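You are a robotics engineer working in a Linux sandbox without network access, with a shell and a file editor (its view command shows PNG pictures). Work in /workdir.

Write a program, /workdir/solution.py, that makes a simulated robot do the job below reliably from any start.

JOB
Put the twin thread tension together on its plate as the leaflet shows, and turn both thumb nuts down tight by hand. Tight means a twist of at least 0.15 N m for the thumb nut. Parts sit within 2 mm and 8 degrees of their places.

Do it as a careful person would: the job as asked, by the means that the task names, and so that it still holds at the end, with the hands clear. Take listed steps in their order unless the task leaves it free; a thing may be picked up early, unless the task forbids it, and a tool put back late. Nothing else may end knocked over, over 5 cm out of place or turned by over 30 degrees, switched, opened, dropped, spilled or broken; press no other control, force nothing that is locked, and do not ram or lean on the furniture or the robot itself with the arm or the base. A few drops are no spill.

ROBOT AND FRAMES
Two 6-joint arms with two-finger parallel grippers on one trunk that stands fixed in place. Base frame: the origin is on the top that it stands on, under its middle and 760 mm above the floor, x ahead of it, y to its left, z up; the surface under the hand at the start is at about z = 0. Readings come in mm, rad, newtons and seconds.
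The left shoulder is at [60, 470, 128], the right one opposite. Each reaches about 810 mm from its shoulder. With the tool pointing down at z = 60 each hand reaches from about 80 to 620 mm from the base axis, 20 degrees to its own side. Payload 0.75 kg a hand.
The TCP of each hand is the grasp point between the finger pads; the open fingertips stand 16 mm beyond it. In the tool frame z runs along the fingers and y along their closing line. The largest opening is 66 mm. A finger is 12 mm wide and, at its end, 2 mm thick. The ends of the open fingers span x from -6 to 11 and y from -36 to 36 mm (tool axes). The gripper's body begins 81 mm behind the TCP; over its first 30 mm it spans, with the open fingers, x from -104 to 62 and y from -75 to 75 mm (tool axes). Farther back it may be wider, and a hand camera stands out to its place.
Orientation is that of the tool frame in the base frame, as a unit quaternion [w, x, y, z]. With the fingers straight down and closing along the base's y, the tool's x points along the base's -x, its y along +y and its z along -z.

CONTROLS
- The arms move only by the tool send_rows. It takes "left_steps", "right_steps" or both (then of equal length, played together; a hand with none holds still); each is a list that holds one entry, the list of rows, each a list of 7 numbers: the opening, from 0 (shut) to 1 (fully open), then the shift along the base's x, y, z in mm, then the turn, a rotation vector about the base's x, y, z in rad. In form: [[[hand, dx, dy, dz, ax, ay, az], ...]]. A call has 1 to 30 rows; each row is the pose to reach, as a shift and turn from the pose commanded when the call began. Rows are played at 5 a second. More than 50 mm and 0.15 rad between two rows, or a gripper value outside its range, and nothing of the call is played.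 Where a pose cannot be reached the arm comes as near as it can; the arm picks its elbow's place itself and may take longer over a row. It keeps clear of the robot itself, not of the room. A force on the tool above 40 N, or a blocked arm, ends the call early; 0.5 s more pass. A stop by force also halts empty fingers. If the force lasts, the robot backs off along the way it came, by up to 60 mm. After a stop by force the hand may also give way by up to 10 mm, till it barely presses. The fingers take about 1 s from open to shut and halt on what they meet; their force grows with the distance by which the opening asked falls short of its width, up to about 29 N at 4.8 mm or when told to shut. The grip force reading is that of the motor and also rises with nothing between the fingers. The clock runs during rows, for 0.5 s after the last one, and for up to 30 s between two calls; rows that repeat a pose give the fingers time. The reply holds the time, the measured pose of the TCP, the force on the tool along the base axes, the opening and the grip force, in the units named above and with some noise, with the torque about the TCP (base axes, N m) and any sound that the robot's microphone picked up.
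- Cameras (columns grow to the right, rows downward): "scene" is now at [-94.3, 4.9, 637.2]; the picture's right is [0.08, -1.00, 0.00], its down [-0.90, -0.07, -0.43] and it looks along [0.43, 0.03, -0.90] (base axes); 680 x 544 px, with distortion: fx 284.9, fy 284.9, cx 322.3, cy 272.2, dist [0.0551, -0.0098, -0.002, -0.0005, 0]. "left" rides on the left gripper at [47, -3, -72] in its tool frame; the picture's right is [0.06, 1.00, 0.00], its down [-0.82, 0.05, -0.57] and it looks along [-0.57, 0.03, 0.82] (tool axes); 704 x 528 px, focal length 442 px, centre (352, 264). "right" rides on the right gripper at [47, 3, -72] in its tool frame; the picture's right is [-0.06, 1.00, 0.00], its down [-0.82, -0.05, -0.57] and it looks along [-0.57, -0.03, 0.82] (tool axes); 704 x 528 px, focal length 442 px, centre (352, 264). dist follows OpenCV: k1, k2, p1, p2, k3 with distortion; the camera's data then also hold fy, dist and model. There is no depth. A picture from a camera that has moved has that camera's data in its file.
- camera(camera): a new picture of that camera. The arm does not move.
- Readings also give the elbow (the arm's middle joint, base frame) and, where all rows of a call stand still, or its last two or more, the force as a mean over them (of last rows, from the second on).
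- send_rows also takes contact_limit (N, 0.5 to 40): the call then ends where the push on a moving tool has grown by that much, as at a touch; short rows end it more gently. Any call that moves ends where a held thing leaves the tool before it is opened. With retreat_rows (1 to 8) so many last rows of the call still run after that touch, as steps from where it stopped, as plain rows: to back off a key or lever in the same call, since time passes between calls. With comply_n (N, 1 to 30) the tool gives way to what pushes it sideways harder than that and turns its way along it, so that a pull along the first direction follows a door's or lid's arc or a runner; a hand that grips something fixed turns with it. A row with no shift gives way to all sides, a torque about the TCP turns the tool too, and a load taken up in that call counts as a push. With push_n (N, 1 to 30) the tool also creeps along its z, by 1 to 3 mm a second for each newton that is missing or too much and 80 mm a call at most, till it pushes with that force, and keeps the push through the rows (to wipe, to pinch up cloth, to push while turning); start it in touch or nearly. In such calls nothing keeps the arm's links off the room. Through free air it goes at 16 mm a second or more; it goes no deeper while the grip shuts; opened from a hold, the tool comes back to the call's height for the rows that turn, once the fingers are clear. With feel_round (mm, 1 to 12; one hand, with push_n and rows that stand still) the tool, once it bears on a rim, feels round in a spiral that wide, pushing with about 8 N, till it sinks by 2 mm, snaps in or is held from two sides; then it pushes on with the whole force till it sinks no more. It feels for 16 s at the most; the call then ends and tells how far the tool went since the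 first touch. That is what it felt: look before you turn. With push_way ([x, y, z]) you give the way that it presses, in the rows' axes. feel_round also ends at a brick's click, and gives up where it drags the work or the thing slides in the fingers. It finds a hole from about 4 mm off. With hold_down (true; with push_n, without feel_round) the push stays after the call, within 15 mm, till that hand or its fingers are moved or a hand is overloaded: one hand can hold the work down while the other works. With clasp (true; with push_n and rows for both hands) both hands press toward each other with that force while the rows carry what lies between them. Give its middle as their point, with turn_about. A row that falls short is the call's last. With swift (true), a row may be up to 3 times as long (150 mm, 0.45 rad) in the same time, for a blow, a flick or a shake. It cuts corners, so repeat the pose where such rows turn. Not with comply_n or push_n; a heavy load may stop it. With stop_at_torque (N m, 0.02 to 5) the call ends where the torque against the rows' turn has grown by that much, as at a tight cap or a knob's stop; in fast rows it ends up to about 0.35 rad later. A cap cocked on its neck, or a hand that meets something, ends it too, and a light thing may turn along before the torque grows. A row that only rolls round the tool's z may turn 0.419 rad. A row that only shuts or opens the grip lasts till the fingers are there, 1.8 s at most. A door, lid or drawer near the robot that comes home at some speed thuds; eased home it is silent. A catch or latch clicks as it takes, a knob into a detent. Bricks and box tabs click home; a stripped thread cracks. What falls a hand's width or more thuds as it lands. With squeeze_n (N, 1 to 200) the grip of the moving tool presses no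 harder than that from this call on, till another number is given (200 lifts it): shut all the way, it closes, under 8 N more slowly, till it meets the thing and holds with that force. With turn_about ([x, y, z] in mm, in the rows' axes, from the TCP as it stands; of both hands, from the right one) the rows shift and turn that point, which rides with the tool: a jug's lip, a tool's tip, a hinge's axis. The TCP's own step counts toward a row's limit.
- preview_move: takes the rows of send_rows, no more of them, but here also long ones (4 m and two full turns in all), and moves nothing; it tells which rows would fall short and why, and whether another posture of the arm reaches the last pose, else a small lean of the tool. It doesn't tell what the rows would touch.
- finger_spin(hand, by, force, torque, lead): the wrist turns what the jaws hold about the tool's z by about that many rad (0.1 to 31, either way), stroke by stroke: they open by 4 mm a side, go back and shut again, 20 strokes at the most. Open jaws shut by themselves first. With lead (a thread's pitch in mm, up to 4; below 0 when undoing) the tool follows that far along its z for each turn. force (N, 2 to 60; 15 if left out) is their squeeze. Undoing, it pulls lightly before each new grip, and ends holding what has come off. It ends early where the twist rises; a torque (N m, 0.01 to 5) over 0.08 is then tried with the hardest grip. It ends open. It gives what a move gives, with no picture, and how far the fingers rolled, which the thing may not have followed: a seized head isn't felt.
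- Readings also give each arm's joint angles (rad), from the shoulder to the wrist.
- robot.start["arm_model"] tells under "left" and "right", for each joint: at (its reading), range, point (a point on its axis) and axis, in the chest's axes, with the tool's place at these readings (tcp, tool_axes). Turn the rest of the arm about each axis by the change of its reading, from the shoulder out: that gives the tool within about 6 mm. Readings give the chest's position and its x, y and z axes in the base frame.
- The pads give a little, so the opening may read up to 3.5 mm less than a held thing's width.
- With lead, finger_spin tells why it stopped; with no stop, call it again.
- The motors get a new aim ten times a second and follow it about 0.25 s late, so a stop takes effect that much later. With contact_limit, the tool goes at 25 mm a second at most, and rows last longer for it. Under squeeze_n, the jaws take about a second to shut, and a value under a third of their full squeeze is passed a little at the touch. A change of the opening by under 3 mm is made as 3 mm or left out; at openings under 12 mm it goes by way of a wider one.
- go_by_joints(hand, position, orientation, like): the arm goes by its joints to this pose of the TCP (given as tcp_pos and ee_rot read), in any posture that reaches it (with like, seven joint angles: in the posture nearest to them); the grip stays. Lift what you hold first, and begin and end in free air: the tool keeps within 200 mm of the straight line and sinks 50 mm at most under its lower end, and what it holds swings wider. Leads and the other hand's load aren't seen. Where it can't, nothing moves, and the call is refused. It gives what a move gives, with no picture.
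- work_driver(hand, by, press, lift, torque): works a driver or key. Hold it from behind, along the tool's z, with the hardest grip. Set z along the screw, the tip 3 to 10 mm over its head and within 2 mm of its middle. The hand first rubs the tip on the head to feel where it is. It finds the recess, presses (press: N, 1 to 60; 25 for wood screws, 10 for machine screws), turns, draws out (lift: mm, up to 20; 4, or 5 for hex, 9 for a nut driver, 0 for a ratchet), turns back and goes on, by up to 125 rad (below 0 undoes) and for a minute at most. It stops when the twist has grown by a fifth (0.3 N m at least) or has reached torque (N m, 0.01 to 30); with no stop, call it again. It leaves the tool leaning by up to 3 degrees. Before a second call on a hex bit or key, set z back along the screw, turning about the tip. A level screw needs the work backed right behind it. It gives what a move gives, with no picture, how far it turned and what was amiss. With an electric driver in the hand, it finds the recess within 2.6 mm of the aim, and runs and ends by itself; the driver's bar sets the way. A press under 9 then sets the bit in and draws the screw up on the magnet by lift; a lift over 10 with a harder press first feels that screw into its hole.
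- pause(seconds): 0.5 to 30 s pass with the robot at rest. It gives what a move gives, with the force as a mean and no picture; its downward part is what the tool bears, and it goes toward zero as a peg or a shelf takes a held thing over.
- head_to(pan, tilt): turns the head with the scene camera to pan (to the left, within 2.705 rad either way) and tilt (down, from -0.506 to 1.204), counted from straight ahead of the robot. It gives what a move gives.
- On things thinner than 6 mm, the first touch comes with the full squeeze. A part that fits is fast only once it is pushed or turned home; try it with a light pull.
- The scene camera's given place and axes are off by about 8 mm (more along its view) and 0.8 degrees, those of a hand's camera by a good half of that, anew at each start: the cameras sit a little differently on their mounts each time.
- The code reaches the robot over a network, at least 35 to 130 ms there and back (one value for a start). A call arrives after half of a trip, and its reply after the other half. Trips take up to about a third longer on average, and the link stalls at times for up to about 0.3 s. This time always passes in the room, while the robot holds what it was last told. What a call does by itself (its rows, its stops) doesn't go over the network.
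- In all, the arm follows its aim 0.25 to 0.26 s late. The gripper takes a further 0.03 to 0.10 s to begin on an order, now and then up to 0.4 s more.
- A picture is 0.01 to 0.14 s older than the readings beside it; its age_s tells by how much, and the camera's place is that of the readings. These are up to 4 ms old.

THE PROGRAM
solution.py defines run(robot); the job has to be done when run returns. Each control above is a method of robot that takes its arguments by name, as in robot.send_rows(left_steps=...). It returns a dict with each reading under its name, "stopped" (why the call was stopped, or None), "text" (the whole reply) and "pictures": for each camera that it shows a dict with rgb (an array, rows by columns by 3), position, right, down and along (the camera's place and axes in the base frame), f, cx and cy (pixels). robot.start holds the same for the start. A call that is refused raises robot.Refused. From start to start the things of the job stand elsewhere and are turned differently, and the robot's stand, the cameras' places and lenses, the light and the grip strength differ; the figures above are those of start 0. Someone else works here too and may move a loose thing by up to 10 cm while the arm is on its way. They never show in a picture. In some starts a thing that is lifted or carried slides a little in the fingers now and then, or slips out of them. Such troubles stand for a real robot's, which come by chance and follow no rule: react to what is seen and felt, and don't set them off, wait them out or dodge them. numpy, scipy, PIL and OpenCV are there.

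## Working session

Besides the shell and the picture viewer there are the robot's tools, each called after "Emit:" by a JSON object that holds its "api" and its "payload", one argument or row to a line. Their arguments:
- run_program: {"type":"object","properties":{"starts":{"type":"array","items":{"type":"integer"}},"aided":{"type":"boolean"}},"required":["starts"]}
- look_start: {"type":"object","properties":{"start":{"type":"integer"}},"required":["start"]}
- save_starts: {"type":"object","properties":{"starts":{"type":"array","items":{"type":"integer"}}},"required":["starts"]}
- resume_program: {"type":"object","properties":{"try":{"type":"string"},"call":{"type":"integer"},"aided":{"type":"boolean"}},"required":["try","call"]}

Start 0 reads:
clock: 0.0
left_tcp_pos: [278.8, 218.7, 308.4]
left_ee_rot: [-0.003, 0.001, 1.0, 0.003]
left_wrist_force: [0.9, -0.2, 0.9]
left_wrist_torque: [-0.01, -0.05, 0.01]
left_gripper_width: 65.9
left_grip_force: 0.0
left_joint angles: [0.853, -0.047, 0.0, 1.356, 0.0, 1.841, 0.852]
left_elbow: [90.0, 436.1, 431.0]
right_tcp_pos: [349.6, -57.5, 248.0]
right_ee_rot: [-0.004, -0.001, 1.0, -0.005]
right_wrist_force: [-0.5, -1.0, -0.6]
right_wrist_torque: [0.01, 0.01, 0.04]
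right_gripper_width: 65.9
right_grip_force: 0.1
right_joint angles: [0.958, 0.665, 0.0, 0.494, 0.0, 1.997, 0.956]
right_elbow: [192.9, -280.0, 327.0]
chest position: [-0.2, -0.1, 128.1]
chest axes: [[1.0, -0.0002, 0.0], [0.0002, 1.0, 0.0], [0.0, 0.0, 1.0]]
head pan, tilt: [0.075, 1.124]
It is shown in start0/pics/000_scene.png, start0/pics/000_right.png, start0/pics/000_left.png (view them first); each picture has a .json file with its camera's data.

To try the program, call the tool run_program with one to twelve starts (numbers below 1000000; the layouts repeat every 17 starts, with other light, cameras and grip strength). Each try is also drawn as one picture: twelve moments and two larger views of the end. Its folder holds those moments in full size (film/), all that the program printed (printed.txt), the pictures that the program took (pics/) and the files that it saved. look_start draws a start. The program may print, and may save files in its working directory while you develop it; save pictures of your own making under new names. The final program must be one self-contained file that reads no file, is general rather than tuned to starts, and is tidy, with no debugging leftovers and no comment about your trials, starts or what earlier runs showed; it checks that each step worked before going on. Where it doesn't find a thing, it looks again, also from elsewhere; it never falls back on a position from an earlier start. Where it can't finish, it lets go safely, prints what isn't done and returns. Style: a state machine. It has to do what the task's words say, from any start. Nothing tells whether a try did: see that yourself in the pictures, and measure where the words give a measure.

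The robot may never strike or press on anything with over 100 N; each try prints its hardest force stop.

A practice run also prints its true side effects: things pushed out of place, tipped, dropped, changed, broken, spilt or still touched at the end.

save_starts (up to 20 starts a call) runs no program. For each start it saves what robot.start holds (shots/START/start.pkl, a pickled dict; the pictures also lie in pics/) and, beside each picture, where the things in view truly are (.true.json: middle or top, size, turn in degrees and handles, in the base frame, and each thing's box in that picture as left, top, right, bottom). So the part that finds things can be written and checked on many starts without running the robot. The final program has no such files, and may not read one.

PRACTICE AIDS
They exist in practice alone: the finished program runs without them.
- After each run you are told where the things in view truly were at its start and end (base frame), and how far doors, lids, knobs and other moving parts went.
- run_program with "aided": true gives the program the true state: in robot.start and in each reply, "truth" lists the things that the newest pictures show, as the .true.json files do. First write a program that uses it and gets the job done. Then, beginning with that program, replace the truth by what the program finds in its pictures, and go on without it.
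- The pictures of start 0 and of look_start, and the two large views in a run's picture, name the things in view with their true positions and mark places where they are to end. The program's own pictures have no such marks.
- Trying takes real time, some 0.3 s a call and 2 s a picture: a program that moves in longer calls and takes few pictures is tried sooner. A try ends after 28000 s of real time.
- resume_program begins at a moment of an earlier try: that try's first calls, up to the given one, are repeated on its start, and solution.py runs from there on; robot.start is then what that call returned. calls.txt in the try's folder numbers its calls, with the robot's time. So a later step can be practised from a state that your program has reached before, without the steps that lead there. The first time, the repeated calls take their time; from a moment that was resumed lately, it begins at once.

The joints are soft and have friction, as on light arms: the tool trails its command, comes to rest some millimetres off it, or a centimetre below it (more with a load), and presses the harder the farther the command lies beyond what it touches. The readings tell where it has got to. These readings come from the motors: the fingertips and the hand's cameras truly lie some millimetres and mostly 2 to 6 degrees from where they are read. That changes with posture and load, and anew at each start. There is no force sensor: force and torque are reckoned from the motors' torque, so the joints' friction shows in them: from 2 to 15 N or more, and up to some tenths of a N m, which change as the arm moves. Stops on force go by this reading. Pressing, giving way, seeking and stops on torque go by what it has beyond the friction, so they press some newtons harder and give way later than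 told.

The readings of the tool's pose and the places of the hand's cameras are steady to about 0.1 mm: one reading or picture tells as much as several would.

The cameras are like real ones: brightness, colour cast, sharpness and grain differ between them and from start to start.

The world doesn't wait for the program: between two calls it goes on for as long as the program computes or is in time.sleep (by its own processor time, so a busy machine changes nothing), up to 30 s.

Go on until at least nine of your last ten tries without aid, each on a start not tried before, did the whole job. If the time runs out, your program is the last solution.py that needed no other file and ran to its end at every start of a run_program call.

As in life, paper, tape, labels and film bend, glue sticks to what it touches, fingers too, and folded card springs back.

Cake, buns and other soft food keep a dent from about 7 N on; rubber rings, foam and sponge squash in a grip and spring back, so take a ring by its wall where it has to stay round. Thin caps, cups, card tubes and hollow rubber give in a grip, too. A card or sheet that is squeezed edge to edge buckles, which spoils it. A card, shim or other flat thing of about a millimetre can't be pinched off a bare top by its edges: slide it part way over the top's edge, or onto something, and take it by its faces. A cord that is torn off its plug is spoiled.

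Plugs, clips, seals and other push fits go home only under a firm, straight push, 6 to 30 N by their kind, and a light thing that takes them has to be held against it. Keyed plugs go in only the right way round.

```bash
cd /workdir; ls -laR . | head -50; cat start0/pics/*.json; nproc; free -g; python3 -c "import cv2, scipy, numpy; print(cv2.__version__, scipy.__version__, numpy.__version__)"
```

```text
.:
total 16
drwxr-xr-x  4 agent agent 4096 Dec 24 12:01 .
drwxr-xr-x 22 root  root  4096 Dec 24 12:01 ..
drwxr-xr-x  2 agent agent 4096 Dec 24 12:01 pics
drwxr-xr-x  3 agent agent 4096 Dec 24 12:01 start0

./pics:
total 8
drwxr-xr-x 2 agent agent 4096 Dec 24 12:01 .
drwxr-xr-x 4 agent agent 4096 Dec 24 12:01 ..

./start0:
total 12
drwxr-xr-x 3 agent agent 4096 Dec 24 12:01 .
drwxr-xr-x 4 agent agent 4096 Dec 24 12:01 ..
drwxr-xr-x 2 agent agent 4096 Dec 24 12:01 pics

./start0/pics:
total 1360
drwxr-xr-x 2 agent agent   4096 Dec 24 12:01 .
drwxr-xr-x 3 agent agent   4096 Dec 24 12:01 ..
-rw-r--r-- 1 agent agent    194 Jan  1  1970 000_left.json
-rw-r--r-- 1 agent agent 375457 Jan  1  1970 000_left.png
-rw-r--r-- 1 agent agent    197 Jan  1  1970 000_right.json
-rw-r--r-- 1 agent agent 495245 Jan  1  1970 000_right.png
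-rw-r--r-- 1 agent agent    272 Jan  1  1970 000_scene.json
-rw-r--r-- 1 agent agent 497123 Jan  1  1970 000_scene.png
{"position": [231.6, 216.3, 380.4], "right": [-0.0583, 0.9983, 0.0066], "down": [0.8197, 0.0441, 0.571], "along": [0.5697, 0.0387, -0.8209], "f": 442.4, "cx": 352.0, "cy": 264.0, "age_s": 0.017}{"position": [302.9, -54.6, 319.6], "right": [0.0587, 0.9982, -0.0117], "down": [0.8208, -0.0415, 0.5697], "along": [0.5682, -0.0431, -0.8217], "f": 442.4, "cx": 352.0, "cy": 264.0, "age_s": 0.014}{"position": [-94.3, 4.9, 637.2], "right": [0.0751, -0.9972, 0.0], "down": [-0.8994, -0.0678, -0.4318], "along": [0.4306, 0.0324, -0.9019], "f": 284.9, "cx": 322.3, "cy": 272.2, "fy": 284.9, "dist": [0.0551, -0.0098, -0.002, -0.0005, 0], "model": "radial", "age_s": 0.042}2
               total        used        free      shared  buff/cache   available
Mem:               3           0           3           0           0           3
Swap:              0           0           0
4.12.0 1.16.1 2.3.5
```

View /workdir/start0/pics/000_scene.png

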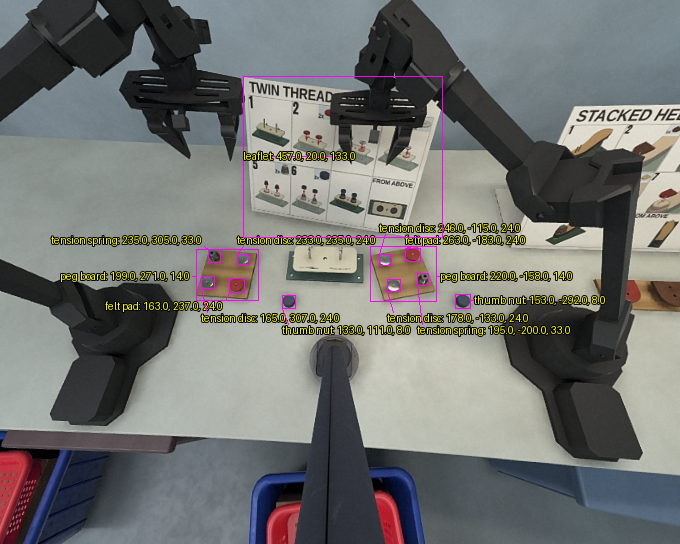

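View /workdir/start0/pics/000_right.png

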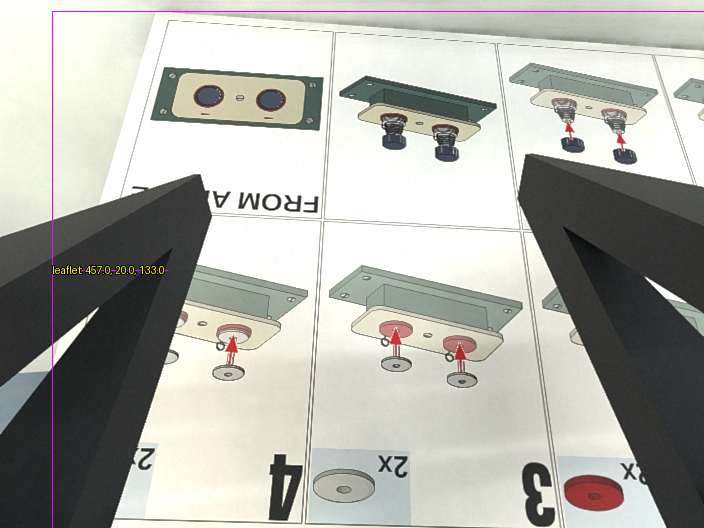

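View /workdir/start0/pics/000_left.png

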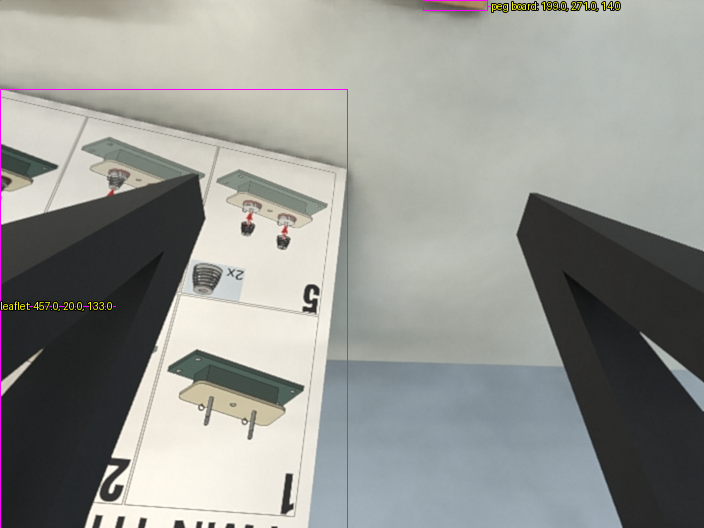

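Emit:
{"api": "save_starts", "payload": {
  "starts": [0,1,2,3,4,5,6,7,8,9,10,11,12,13,14,15,16]
}}

```text
shots/0: start.pkl, pics/000_scene.true.json, pics/000_right.true.json, pics/000_left.true.json
shots/1: start.pkl, pics/000_scene.true.json, pics/000_right.true.json, pics/000_left.true.json
shots/2: start.pkl, pics/000_scene.true.json, pics/000_right.true.json, pics/000_left.true.json
shots/3: start.pkl, pics/000_scene.true.json, pics/000_right.true.json, pics/000_left.true.json
shots/4: start.pkl, pics/000_scene.true.json, pics/000_right.true.json, pics/000_left.true.json
shots/5: start.pkl, pics/000_scene.true.json, pics/000_right.true.json, pics/000_left.true.json
shots/6: start.pkl, pics/000_scene.true.json, pics/000_right.true.json, pics/000_left.true.json
shots/7: start.pkl, pics/000_scene.true.json, pics/000_right.true.json, pics/000_left.true.json
shots/8: start.pkl, pics/000_scene.true.json, pics/000_right.true.json, pics/000_left.true.json
shots/9: start.pkl, pics/000_scene.true.json, pics/000_right.true.json, pics/000_left.true.json
shots/10: start.pkl, pics/000_scene.true.json, pics/000_right.true.json, pics/000_left.true.json
shots/11: start.pkl, pics/000_scene.true.json, pics/000_right.true.json, pics/000_left.true.json
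shots/12: start.pkl, pics/000_scene.true.json, pics/000_right.true.json, pics/000_left.true.json
shots/13: start.pkl, pics/000_scene.true.json, pics/000_right.true.json, pics/000_left.true.json
shots/14: start.pkl, pics/000_scene.true.json, pics/000_right.true.json, pics/000_left.true.json
shots/15: start.pkl, pics/000_scene.true.json, pics/000_right.true.json, pics/000_left.true.json
shots/16: start.pkl, pics/000_scene.true.json, pics/000_right.true.json, pics/000_left.true.json
```

```bash
cd /workdir; ls -R shots/0; cat shots/0/pics/000_scene.true.json; echo; python3 -c "
import pickle
s=pickle.load(open('shots/0/start.pkl','rb'))
for k,v in s.items():
    if k=='pictures':
        for c,p in v.items(): print(c,{a:(b if a!='rgb' else b.shape) for a,b in p.items()})
    else: print(k,repr(v))
"
```

```text
shots/0:
pics
start.pkl

shots/0/pics:
000_left.json
000_left.png
000_left.true.json
000_right.json
000_right.png
000_right.true.json
000_scene.json
000_scene.png
000_scene.true.json
{"time_s": 0.0, "things": [{"name": "felt pad", "centre": [163.0, 237.0, 24.0], "size": [34.0, 34.0, 4.0], "yaw": -92.0, "tilt": 0, "foot_top_z": [22.0, 26.0], "box": [229, 278, 244, 292]}, {"name": "tension disc", "centre": [165.0, 307.0, 24.0], "size": [30.0, 30.0, 4.0], "yaw": -92.0, "tilt": 0, "foot_top_z": [22.0, 26.0], "box": [201, 276, 214, 288]}, {"name": "tension disc", "centre": [233.0, 235.0, 24.0], "size": [30.0, 30.0, 4.0], "yaw": -92.0, "tilt": 0, "foot_top_z": [22.0, 26.0], "box": [237, 254, 249, 264]}, {"name": "tension spring", "centre": [235.0, 305.0, 33.0], "size": [24.0, 24.0, 22.0], "yaw": -92.0, "tilt": 0, "foot_top_z": [22.0, 44.0], "box": [208, 249, 220, 262]}, {"name": "felt pad", "centre": [263.0, -183.0, 24.0], "size": [34.0, 34.0, 4.0], "yaw": -76.0, "tilt":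 0, "foot_top_z": [22.0, 26.0], "box": [405, 248, 420, 261]}, {"name": "tension disc", "centre": [178.0, -133.0, 24.0], "size": [30.0, 30.0, 4.0], "yaw": -76.0, "tilt": 0, "foot_top_z": [22.0, 26.0], "box": [387, 279, 400, 291]}, {"name": "tension disc", "centre": [246.0, -115.0, 24.0], "size": [30.0, 30.0, 4.0], "yaw": -76.0, "tilt": 0, "foot_top_z": [22.0, 26.0], "box": [379, 254, 391, 265]}, {"name": "tension spring", "centre": [195.0, -200.0, 33.0], "size": [24.0, 24.0, 22.0], "yaw": -76.0, "tilt": 0, "foot_top_z": [22.0, 44.0], "box": [417, 273, 428, 285]}, {"name": "thumb nut", "centre": [133.0, 111.0, 8.0], "size": [29.0, 29.0, 15.0], "yaw": 0.0, "tilt": 0, "foot_top_z": [0.0, 15.0], "box": [282, 295, 295, 308]}, {"name": "thumb nut", "centre": [153.0, -292.0, 8.0], "size": [29.0, 29.0, 15.0], "yaw": 61.0, "tilt": 0, "foot_top_z": [0.0, 15.0], "box": [455, 294, 470, 308]}, {"name": "leaflet", "centre": [457.0, 20.0, 133.0], "size": [420.0, 193.0, 265.0], "yaw": -99.0, "tilt": 0, "foot_top_z": [0.0, 265.0], "box": [243, 76, 442, 237]}, {"name": "peg board", "centre": [220.0, -158.0, 14.0], "size": [124.0, 124.0, 28.0], "yaw": -76.0, "tilt": 0, "foot_top_z": [0.0, 28.0], "box": [370, 246, 436, 301]}, {"name": "peg board", "centre": [199.0, 271.0, 14.0], "size": [124.0, 124.0, 28.0], "yaw": -92.0, "tilt": 0, "foot_top_z": [0.0, 28.0], "box": [196, 249, 258, 300]}]}
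stopped None
text 'clock: 0.0\nleft_tcp_pos: [278.8, 218.7, 308.4]\nleft_ee_rot: [-0.003, 0.001, 1.0, 0.003]\nleft_wrist_force: [0.9, -0.2, 0.9]\nleft_wrist_torque: [-0.01, -0.05, 0.01]\nleft_gripper_width: 65.9\nleft_grip_force: 0.0\nleft_joint angles: [0.853, -0.047, 0.0, 1.356, 0.0, 1.841, 0.852]\nleft_elbow: [90.0, 436.1, 431.0]\nright_tcp_pos: [349.6, -57.5, 248.0]\nright_ee_rot: [-0.004, -0.001, 1.0, -0.005]\nright_wrist_force: [-0.5, -1.0, -0.6]\nright_wrist_torque: [0.01, 0.01, 0.04]\nright_gripper_width: 65.9\nright_grip_force: 0.1\nright_joint angles: [0.958, 0.665, 0.0, 0.494, 0.0, 1.997, 0.956]\nright_elbow: [192.9, -280.0, 327.0]\nchest position: [-0.2, -0.1, 128.1]\nchest axes: [[1.0, -0.0002, 0.0], [0.0002, 1.0, 0.0], [0.0, 0.0, 1.0]]\nhead pan, tilt: [0.075, 1.124]'
clock 0.0
left_tcp_pos [278.8, 218.7, 308.4]
left_ee_rot [-0.003, 0.001, 1.0, 0.003]
left_wrist_force [0.9, -0.2, 0.9]
left_wrist_torque [-0.01, -0.05, 0.01]
left_gripper_width 65.9
left_grip_force 0.0
left_joint angles [0.853, -0.047, 0.0, 1.356, 0.0, 1.841, 0.852]
left_elbow [90.0, 436.1, 431.0]
right_tcp_pos [349.6, -57.5, 248.0]
right_ee_rot [-0.004, -0.001, 1.0, -0.005]
right_wrist_force [-0.5, -1.0, -0.6]
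right_wrist_torque [0.01, 0.01, 0.04]
right_gripper_width 65.9
right_grip_force 0.1
right_joint angles [0.958, 0.665, 0.0, 0.494, 0.0, 1.997, 0.956]
right_elbow [192.9, -280.0, 327.0]
chest position [-0.2, -0.1, 128.1]
chest axes [[1.0, -0.0002, 0.0], [0.0002, 1.0, 0.0], [0.0, 0.0, 1.0]]
head pan, tilt [0.075, 1.124]
scene {'position': array([-94.3,   4.9, 637.2]), 'right': array([ 0.0751, -0.9972,  0.    ]), 'down': array([-0.8994, -0.0678, -0.4318]), 'along': array([ 0.4306,  0.0324, -0.9019]), 'f': 284.9, 'cx': 322.3, 'cy': 272.2, 'fy': 284.9, 'dist': array([ 0.0551, -0.0098, -0.002 , -0.0005,  0.    ]), 'model': 'radial', 'age_s': 0.042, 'rgb': (544, 680, 3)}
right {'position': array([302.9, -54.6, 319.6]), 'right': array([ 0.0587,  0.9982, -0.0117]), 'down': array([ 0.8208, -0.0415,  0.5697]), 'along': array([ 0.5682, -0.0431, -0.8217]), 'f': 442.4, 'cx': 352.0, 'cy': 264.0, 'age_s': 0.014, 'rgb': (528, 704, 3)}
left {'position': array([231.6, 216.3, 380.4]), 'right': array([-0.0583,  0.9983,  0.0066]), 'down': array([0.8197, 0.0441, 0.571 ]), 'along': array([ 0.5697,  0.0387, -0.8209]), 'f': 442.4, 'cx': 352.0, 'cy': 264.0, 'age_s': 0.017, 'rgb': (528, 704, 3)}
arm_model {'left': {'at': [0.85434, -0.04765, 0.0, 1.35699, 0.00035, 1.84202, 0.85259], 'range': [[-3.05433, 3.05433], [-1.81514, 1.22173], [0.0, 0.0], [0.03491, 3.10669], [-3.05433, 3.05433], [-1.8326, 2.19911], [-3.05433, 3.05433]], 'point': [[60.0, 470.0, -48.0], [60.0, 470.0, 0.0], [60.0, 470.0, 0.0], [89.7, 435.9, 302.5], [216.6, 290.2, 354.3], [280.0, 217.4, 380.1], [279.3, 218.1, 275.4]], 'axis': [[0.0, 0.0, -1.0], [0.7541, 0.6568, 0.0], [0.0, 0.0, 0.0], [0.7541, 0.6568, 0.0], [-0.6344, 0.7285, -0.2586], [0.7542, 0.6567, -0.0003], [0.0065, -0.007, 1.0]], 'slides': [False, False, False, False, False, False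, False], 'tcp': [278.8, 218.8, 180.4], 'tool_axes': [[-1.0, 0.001, 0.0058], [0.0011, 1.0, 0.007], [-0.0057, 0.007, -1.0]]}, 'right': {'at': [0.95853, 0.6648, 0.0, 0.49323, 0.00087, 1.99701, 0.95661], 'range': [[-3.05433, 3.05433], [-1.81514, 1.22173], [0.0, 0.0], [0.03491, 3.10669], [-3.05433, 3.05433], [-1.8326, 2.19911], [-3.05433, 3.05433]], 'point': [[60.0, -470.0, -48.0], [60.0, -470.0, 0.0], [60.0, -470.0, 0.0], [193.3, -280.2, 199.4], [298.6, -130.3, 279.7], [351.2, -55.3, 319.8], [350.4, -56.4, 215.1]], 'axis': [[0.0, 0.0, 1.0], [-0.8183, 0.5748, 0.0], [0.0, 0.0, 0.0], [-0.8183, 0.5748, 0.0], [0.5265, 0.7496, 0.4012], [-0.8185, 0.5745, 0.0008], [-0.0083, -0.0105, -0.9999]], 'slides': [False, False, False, False, False, False, False], 'tcp': [349.7, -57.4, 120.1], 'tool_axes': [[-1.0, -0.0014, 0.0075], [-0.0015, 0.9999, -0.0105], [-0.0075, -0.0105, -0.9999]]}}
```

```bash
cd /workdir; python3 -c "
import json,pickle
for i in range(17):
    t=json.load(open(f'shots/{i}/pics/000_scene.true.json'))
    s=pickle.load(open(f'shots/{i}/start.pkl','rb'))
    print('---',i, s['left_tcp_pos'], s['right_tcp_pos'], s['head pan, tilt'], s['scene']['position'], s['scene']['f'], s['left']['f'], s['right']['f'], s['chest position'])
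    for o in t['things']: print('   ',o['name'],o['centre'],o['size'],o['yaw'],o['foot_top_z'])
" | head -150
python3 -c "
from PIL import Image
ims=[Image.open(f'/workdir/shots/{i}/pics/000_scene.png').crop((100,60,580,380)) for i in range(17)]
W=Image.new('RGB',(480*3,320*3))
for k in range(9): W.paste(ims[k],((k%3)*480,(k//3)*320))
W.save('/tmp/a.png')
W=Image.new('RGB',(480*3,320*3))
for k in range(8): W.paste(ims[k+9],((k%3)*480,(k//3)*320))
W.save('/tmp/b.png')
"
```

```text
Traceback (most recent call last):
  File "<string>", line 6, in <module>
    print('---',i, s['left_tcp_pos'], s['right_tcp_pos'], s['head pan, tilt'], s['scene']['position'], s['scene']['f'], s['left']['f'], s['right']['f'], s['chest position'])
                                                                               ~^^^^^^^^^
KeyError: 'scene'
```

View /tmp/a.png

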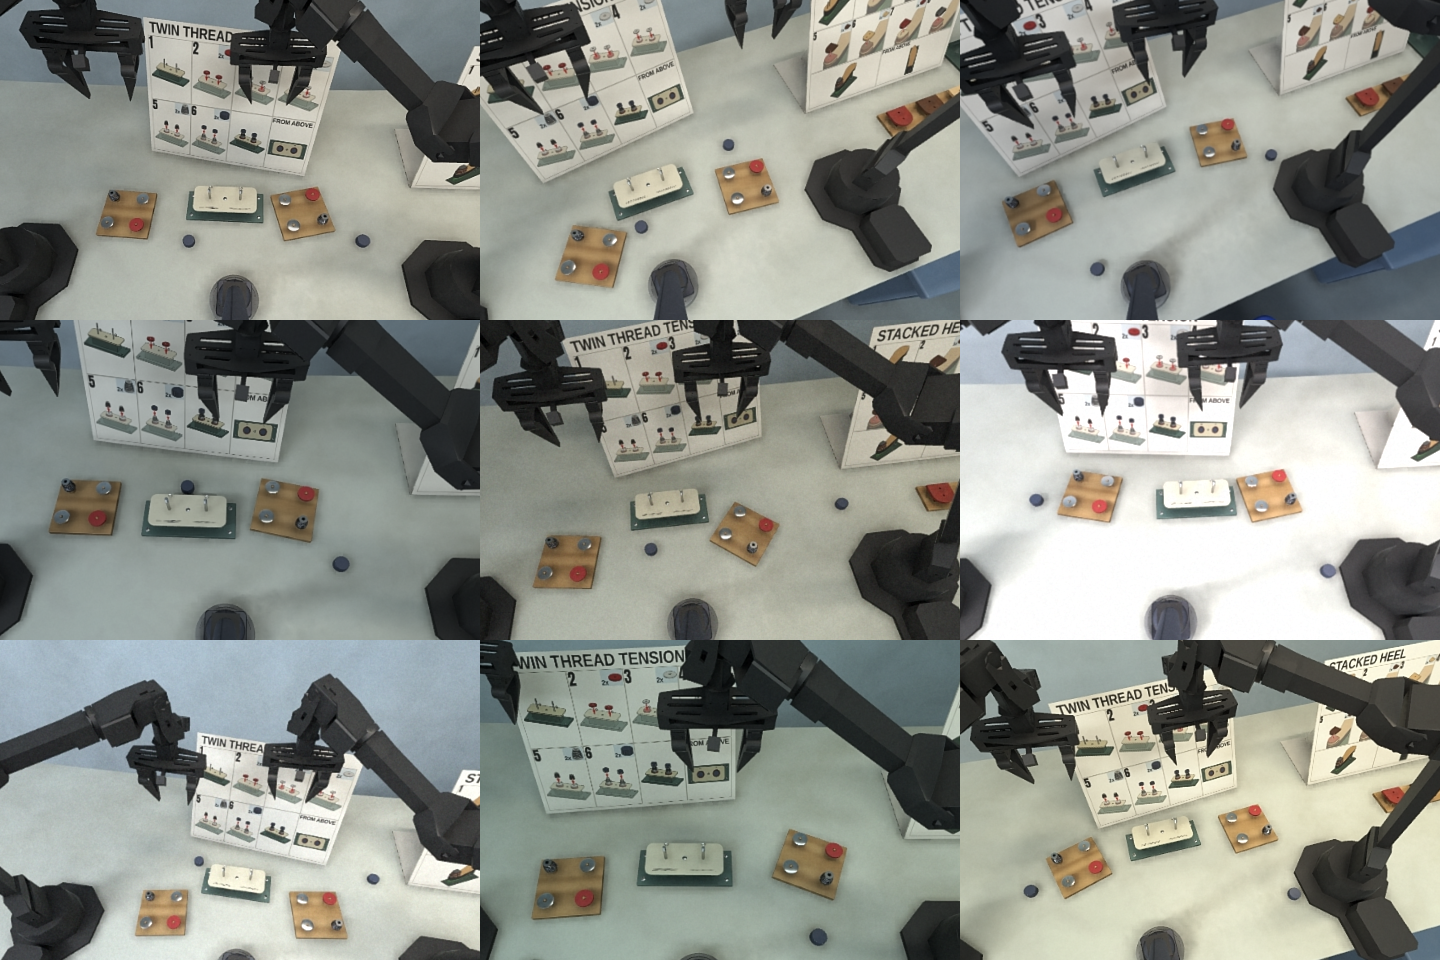

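View /tmp/b.png

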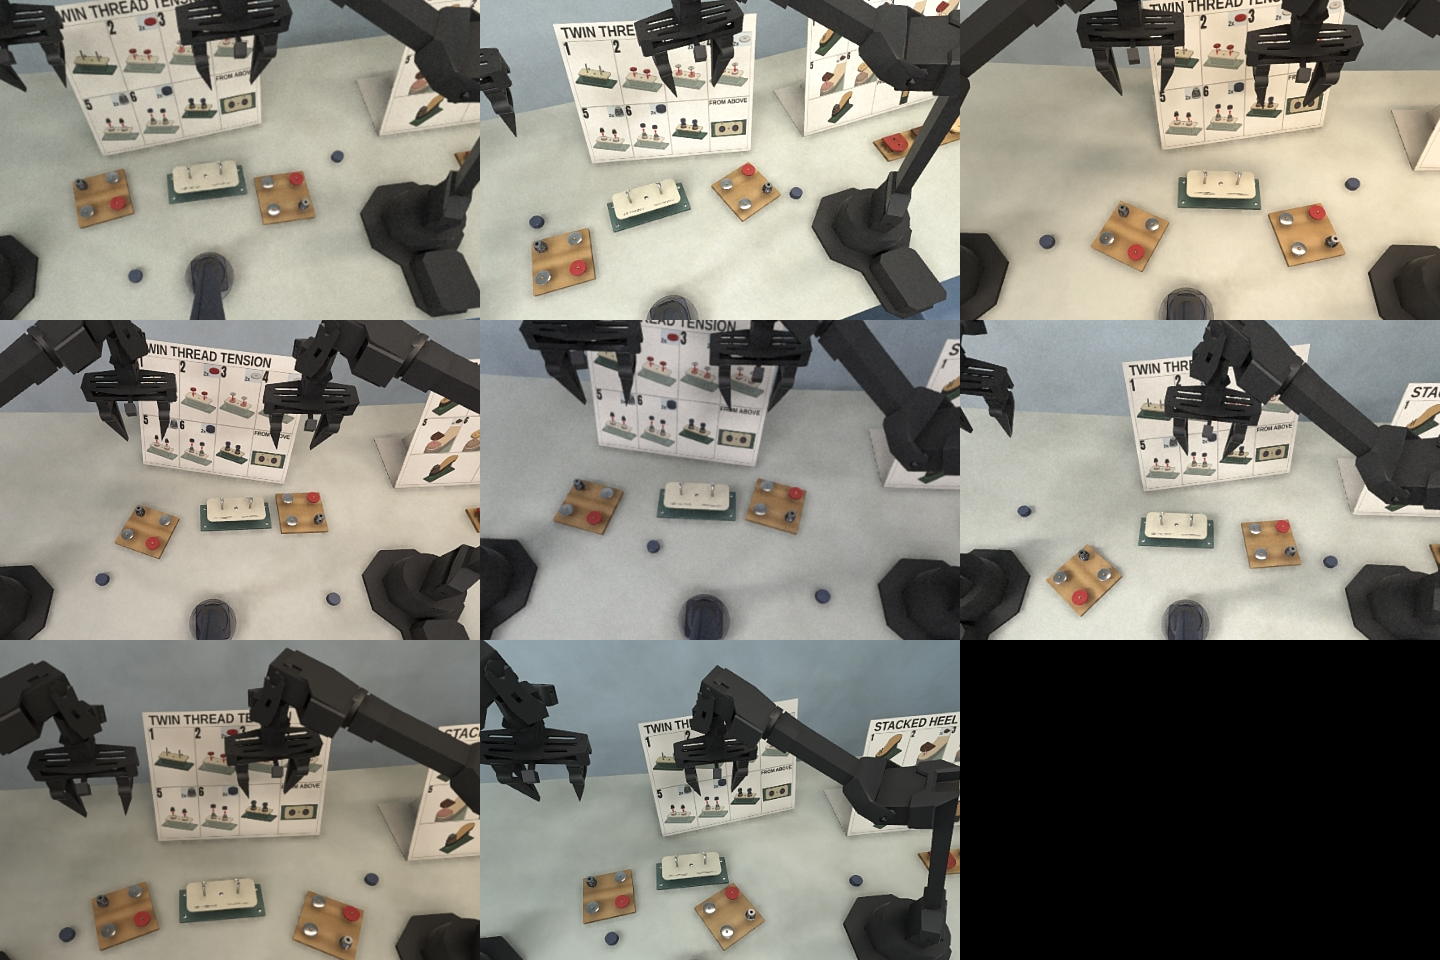

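```bash
cd /workdir; python3 -c "
import json,pickle
for i in range(17):
    t=json.load(open(f'shots/{i}/pics/000_scene.true.json'))
    s=pickle.load(open(f'shots/{i}/start.pkl','rb'))
    P=s['pictures']
    print('---',i, s['left_tcp_pos'], s['right_tcp_pos'], s['head pan, tilt'], P['scene']['position'], P['scene']['f'], P['left']['f'], P['right']['f'], s['chest position'], s['arm_model']['left']['point'][0], [k for k in P['left'] if k in('dist',)])
    print('    ', ' | '.join(f\"{o['name'].split()[-1]} {[int(x) for x in o['centre']]} {int(o['yaw'])}\" for o in t['things'] if o['name'] in ('thumb nut','peg board','leaflet') or o['name'] not in ('felt pad','tension disc','tension spring')))
    print('    ', sorted(set((o['name'].split()[-1],tuple(o['size']),tuple(o['foot_top_z'])) for o in t['things'])) if i<3 else '')
"

```

```text
--- 0 [278.8, 218.7, 308.4] [349.6, -57.5, 248.0] [0.075, 1.124] [-94.3   4.9 637.2] 284.9 442.4 442.4 [-0.2, -0.1, 128.1] [60.0, 470.0, -48.0] []
     nut [133, 111, 8] 0 | nut [153, -292, 8] 61 | leaflet [457, 20, 133] -99 | board [220, -158, 14] -76 | board [199, 271, 14] -92
     [('board', (124.0, 124.0, 28.0), (0.0, 28.0)), ('disc', (30.0, 30.0, 4.0), (22.0, 26.0)), ('leaflet', (420.0, 193.0, 265.0), (0.0, 265.0)), ('nut', (29.0, 29.0, 15.0), (0.0, 15.0)), ('pad', (34.0, 34.0, 4.0), (22.0, 26.0)), ('spring', (24.0, 24.0, 22.0), (22.0, 44.0))]
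--- 1 [284.5, 60.3, 290.8] [340.6, -307.5, 250.4] [-0.372, 1.201] [-104.4  -21.6  632.5] 289.2 442.4 442.4 [0.0, -0.1, 128.0] [60.0, 470.0, -48.0] []
     nut [154, 27, 8] -90 | nut [286, -247, 8] 2 | leaflet [478, 22, 133] -81 | board [163, -241, 14] -97 | board [130, 146, 14] -119 | leaflet [399, -690, 133] -90
     [('board', (124.0, 124.0, 28.0), (0.0, 28.0)), ('disc', (30.0, 30.0, 4.0), (22.0, 26.0)), ('leaflet', (420.0, 193.0, 265.0), (0.0, 265.0)), ('nut', (29.0, 29.0, 15.0), (0.0, 15.0)), ('pad', (34.0, 34.0, 4.0), (22.0, 26.0)), ('spring', (24.0, 24.0, 22.0), (22.0, 44.0))]
--- 2 [288.2, 38.6, 248.3] [306.2, -178.7, 249.3] [-0.379, 1.201] [-104.5  -22.1  632.4] 279.2 442.4 442.4 [0.0, -0.1, 128.0] [60.0, 470.0, -48.0] []
     nut [77, 86, 8] 87 | nut [188, -410, 8] -47 | leaflet [497, 4, 133] -80 | board [278, -300, 14] -99 | board [259, 175, 14] -84
     [('board', (124.0, 124.0, 28.0), (0.0, 28.0)), ('disc', (30.0, 30.0, 4.0), (22.0, 26.0)), ('leaflet', (420.0, 193.0, 265.0), (0.0, 265.0)), ('nut', (29.0, 29.0, 15.0), (0.0, 15.0)), ('pad', (34.0, 34.0, 4.0), (22.0, 26.0)), ('spring', (24.0, 24.0, 22.0), (22.0, 44.0))]
--- 3 [303.5, 288.9, 272.6] [289.4, -21.1, 247.4] [0.054, 1.134] [-95.    3.5 636.5] 341.5 442.4 442.4 [-0.1, 0.1, 128.1] [60.0, 470.0, -48.0] []
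     nut [305, 90, 8] -7 | nut [142, -218, 8] 68 | board [260, -117, 14] -101 | board [251, 295, 14] -90 | leaflet [496, 93, 133] -96
     
--- 4 [312.5, 167.1, 249.1] [342.3, -92.6, 248.6] [-0.115, 1.112] [-93.6  -7.7 638. ] 295.9 442.4 442.4 [0.2, -0.1, 128.2] [60.0, 470.0, -48.0] []
     nut [183, 79, 8] -88 | nut [248, -397, 8] -97 | leaflet [537, -21, 133] -77 | board [200, -146, 14] -129 | board [178, 265, 14] -98
     
--- 5 [329.7, 130.2, 249.4] [338.5, -103.7, 248.4] [-0.042, 1.117] [-93.5  -2.8 637.7] 300.4 442.4 442.4 [-0.1, 0.0, 127.9] [60.0, 470.0, -48.0] []
     nut [301, 305, 8] 85 | nut [93, -340, 8] 176 | board [310, 180, 14] -102 | leaflet [525, 36, 133] -94 | board [291, -247, 14] -80
     
--- 6 [302.6, 184.7, 249.7] [348.6, -65.3, 248.0] [0.169, 0.972] [-83.9  13.1 648.1] 254.9 442.4 442.4 [0.2, 0.1, 128.0] [60.0, 470.0, -48.0] []
     nut [288, 151, 8] -94 | nut [305, -343, 8] 73 | leaflet [451, -21, 133] -97 | board [121, 212, 14] -81 | board [178, -187, 14] -81
     
--- 7 [383.0, 335.4, 250.0] [289.2, -25.5, 247.5] [-0.007, 1.051] [-8.850e+01 -5.000e-01  6.422e+02] 345.1 442.4 442.4 [0.3, 0.1, 128.2] [60.0, 470.0, -48.0] []
     nut [29, 294, 8] 90 | nut [89, -217, 8] -49 | leaflet [479, 141, 133] -84 | board [243, -225, 14] -113 | board [187, 254, 14] -85
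     
--- 8 [331.8, 125.2, 248.7] [319.9, -152.5, 249.6] [-0.257, 1.077] [-92.6 -17.6 640.4] 276.4 442.4 442.4 [0.1, 0.0, 128.0] [60.0, 470.0, -48.0] []
     nut [220, 267, 8] 21 | nut [50, -341, 8] 36 | leaflet [475, -107, 133] -84 | board [259, 153, 14] -73 | board [257, -303, 14] -86
     
--- 9 [343.7, 239.8, 249.9] [278.6, -80.1, 280.1] [-0.157, 1.201] [-101.    -9.3  632.5] 289.0 442.4 442.4 [-0.1, -0.0, 128.0] [60.0, 470.0, -48.0] []
     nut [29, 159, 8] 148 | nut [258, -358, 8] 68 | board [228, 230, 14] -81 | leaflet [462, 31, 133] -84 | board [168, -200, 14] -90
     
--- 10 [308.5, 175.1, 299.3] [319.3, -153.5, 292.1] [-0.326, 1.082] [-94.4 -22.2 640.1] 295.5 442.4 442.4 [-0.0, 0.0, 128.0] [60.0, 470.0, -48.0] []
     nut [322, 235, 8] -177 | nut [195, -374, 8] -173 | leaflet [499, -140, 133] -103 | board [209, 191, 14] -93 | board [244, -260, 14] -73
     
--- 11 [345.0, 83.2, 247.8] [321.1, -150.1, 249.2] [0.019, 1.126] [-94.1   1.3 637.1] 304.3 442.4 442.4 [-0.0, -0.0, 127.9] [60.0, 470.0, -48.0] []
     nut [147, 299, 8] -74 | nut [310, -380, 8] -96 | leaflet [537, -117, 133] -78 | board [183, -254, 14] -76 | board [169, 124, 14] -114
     
--- 12 [335.2, 113.7, 249.3] [305.6, -179.4, 250.5] [-0.037, 1.103] [-92.4  -2.5 638.5] 272.7 442.4 442.4 [0.1, -0.1, 127.8] [60.0, 470.0, -48.0] []
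     nut [119, 259, 8] 92 | nut [46, -283, 8] 160 | board [285, -251, 14] -90 | board [246, 162, 14] -113 | leaflet [521, -34, 133] -102
     
--- 13 [308.1, 174.2, 288.2] [349.9, -58.6, 247.7] [0.054, 1.127] [-94.4   3.6 636.9] 294.7 442.4 442.4 [0.2, 0.1, 127.9] [60.0, 470.0, -48.0] []
     nut [162, 123, 8] -88 | nut [68, -247, 8] 87 | board [287, -164, 14] -105 | leaflet [521, 83, 133] -96 | board [261, 289, 14] -104
     
--- 14 [291.0, 364.0, 272.6] [289.2, -27.4, 248.3] [0.04, 1.108] [-92.9   2.7 638.2] 277.7 442.4 442.4 [0.1, 0.0, 128.1] [60.0, 470.0, -48.0] []
     nut [274, 430, 8] 49 | nut [165, -346, 8] 169 | leaflet [489, -60, 133] -79 | board [210, -207, 14] -83 | board [99, 240, 14] -129
     
--- 15 [309.8, 171.9, 249.7] [334.0, -118.4, 249.0] [-0.08, 0.963] [-82.5  -6.3 648.7] 311.2 442.4 442.4 [0.0, -0.1, 128.1] [60.0, 470.0, -48.0] []
     nut [185, 309, 8] -31 | nut [258, -376, 8] 141 | leaflet [507, -86, 133] -92 | board [222, 195, 14] -74 | board [157, -246, 14] -119
     
--- 16 [290.2, 203.7, 309.3] [343.2, -86.3, 248.5] [-0.105, 0.986] [-84.1  -7.9 647.1] 277.3 442.4 442.4 [-0.2, -0.0, 128.1] [60.0, 470.0, -48.0] []
     nut [126, 179, 8] 48 | nut [208, -443, 8] 127 | leaflet [537, -139, 133] -81 | board [239, 195, 14] -83 | board [153, -100, 14] -62
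     
```

Emit:
{"api": "look_start", "payload": {
  "start": 3
}}

```text
clock: 0.0
left_tcp_pos: [303.5, 288.9, 272.6]
left_ee_rot: [-0.003, 0.0, 1.0, 0.003]
left_wrist_force: [0.0, -1.2, 0.5]
left_wrist_torque: [0.03, 0.01, -0.01]
left_gripper_width: 65.9
left_grip_force: 0.0
left_joint angles: [0.641, -0.171, 0.0, 1.613, 0.0, 1.709, 0.639]
left_elbow: [66.0, 465.2, 434.0]
right_tcp_pos: [289.4, -21.1, 247.4]
right_ee_rot: [-0.004, 0.0, 1.0, -0.006]
right_wrist_force: [-0.2, -1.1, -0.4]
right_wrist_torque: [0.01, -0.03, -0.01]
right_gripper_width: 65.9
right_grip_force: 0.1
right_joint angles: [1.098, 0.665, 0.0, 0.494, 0.002, 1.997, 1.098]
right_elbow: [165.9, -263.0, 326.9]
chest position: [-0.1, 0.1, 128.1]
chest axes: [[1.0, -0.0002, 0.0], [0.0002, 1.0, 0.0], [0.0, 0.0, 1.0]]
head pan, tilt: [0.054, 1.134]
pictures: runs/002_start3/pics/000_scene.png, runs/002_start3/pics/000_right.png, runs/002_start3/pics/000_left.png
```

View /workdir/runs/002_start3/pics/000_scene.png

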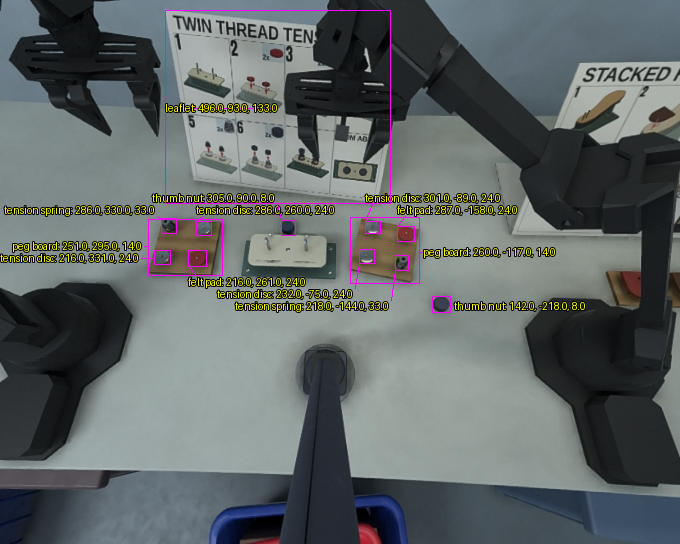

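```bash
cd /workdir; python3 -c "
from PIL import Image
W=Image.new('RGB',(704*2,528*2))
for k,(i,c) in enumerate([(3,'left'),(3,'right'),(5,'left'),(7,'right')]):
    W.paste(Image.open(f'shots/{i}/pics/000_{c}.png').rotate(180),((k%2)*704,(k//2)*528))
W.save('/tmp/a.png')
"
```

```text
(no output)
```

View /tmp/a.png

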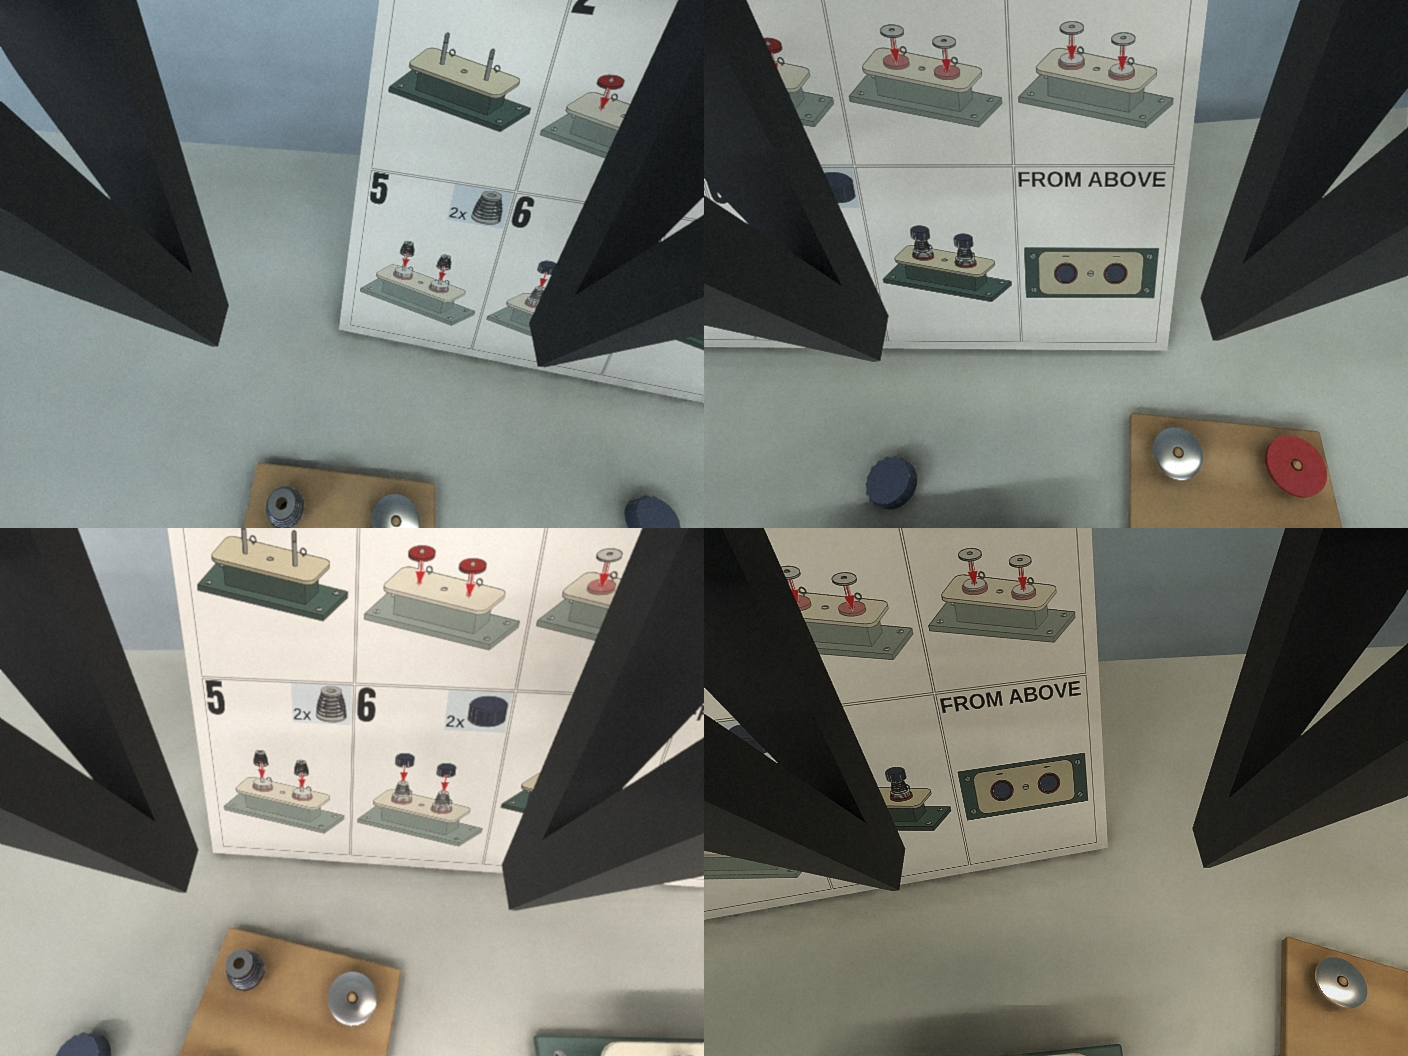

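```bash
mkdir -p /workdir/dev; cd /workdir; cat > dev/xlib.py <<'EOF'
import numpy as np, pickle, math, time
from scipy.spatial.transform import Rotation as Rot
import cv2
DOWN = np.diag([-1.,1,-1])
def quat2R(q): return Rot.from_quat([q[1],q[2],q[3],q[0]]).as_matrix()
def Rz(a): return Rot.from_rotvec([0,0,a]).as_matrix()
def Ry(a): return Rot.from_rotvec([0,a,0]).as_matrix()
def Rx(a): return Rot.from_rotvec([a,0,0]).as_matrix()
class X:
    def __init__(s, robot):
        s.r=robot; s.last=robot.start; s.log=[]; s.open={'left':1.0,'right':1.0}
    def pose(s,h): return np.array(s.last[h+'_tcp_pos']), quat2R(s.last[h+'_ee_rot'])
    def rows(s,h,rows,**k):
        s.last=s.r.send_rows(**{h+'_steps':[[list(map(float,r)) for r in rows]]},**k)
        return s.last
    def shift(s,h,d,w=(0,0,0),op=None,step=30,hold=0,**k):
        if op is not None: s.open[h]=op
        d=np.array(d,float); w=np.array(w,float)
        n=int(max(1,math.ceil(np.linalg.norm(d)/step),math.ceil(np.linalg.norm(w)/0.12)))
        rows=[[s.open[h],*(d*(i+1)/n),*(w*(i+1)/n)] for i in range(n)]
        rows+= [rows[-1]]*hold
        return s.rows(h,rows,**k)
    def goto(s,h,p,R=None,op=None,n=1,**k):
        for i in range(n):
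            p0,R0=s.pose(h)
            w=Rot.from_matrix(R@R0.T).as_rotvec() if R is not None else np.zeros(3)
            s.shift(h,np.array(p)-p0,w,op,**k)
            p1,R1=s.pose(h)
            print(h,'goto',np.round(p,1),'err',np.round(p1-p,1),np.round(np.degrees(Rot.from_matrix(R1@R.T).as_rotvec()),2) if R is not None else '',s.last['stopped'],s.last[h+'_wrist_force'],'t',s.last['clock'])
    def snap(s,c,tag=''):
        r=s.r.camera(camera=c)
        d={k:v for k,v in r.items() if k!='pictures'}
        d['pic']=dict(r['pictures'][c]); d['cam']=c; d['tag']=tag
        if 'left_tcp_pos' not in d:
            for k,v in s.last.items():
                if k not in d and k!='pictures': d[k]=v
        s.log.append(d)
        return d
    def save(s):
        pickle.dump(s.log,open('log.pkl','wb'))
EOF
cat > dev/e1.py <<'EOF'
def run(robot):
    x=X(robot)
    print(robot.start.keys())
    print(robot.start.get('truth'))
    x.goto('left',[200,330,220],DOWN)
    print(x.last['text']); print(x.last.keys(), type(x.last['pictures']), list(x.last['pictures']))
    x.goto('right',[330,20,230],Ry(-0.5)@DOWN); d=x.snap('right','leaflet'); print(d['text'], d.keys())
    x.goto('right',[350,-40,200],Ry(-0.5)@DOWN); x.snap('right','leaflet')
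    x.goto('right',[350,40,200],Ry(-0.5)@DOWN); x.snap('right','leaflet')
    x.goto('right',[200,25,180],DOWN,n=2); x.snap('right','plate')
    x.goto('right',[215,25,130],DOWN,n=2); x.snap('right','plate')
    x.goto('right',[260,25,150],Ry(0.4)@DOWN,n=2); x.snap('right','plate')
    x.goto('right',[200,-158,130],DOWN,n=2); x.snap('right','board')
    x.goto('right',[178,-133,75],DOWN,n=2); x.snap('right','board')
    x.goto('right',[195,-200,90],DOWN,n=2); x.snap('right','board')
    x.goto('right',[153,-292,90],DOWN,n=2); x.snap('right','nut')
    x.goto('right',[153,-292,50],DOWN,n=2); x.snap('right','nut')
    x.goto('right',[153,-292,150],DOWN,n=2); x.snap('scene','')
    print(x.last.get('truth'))
    x.save()
EOF
cat dev/xlib.py dev/e1.py > solution.py
```

```text
(no output)
```

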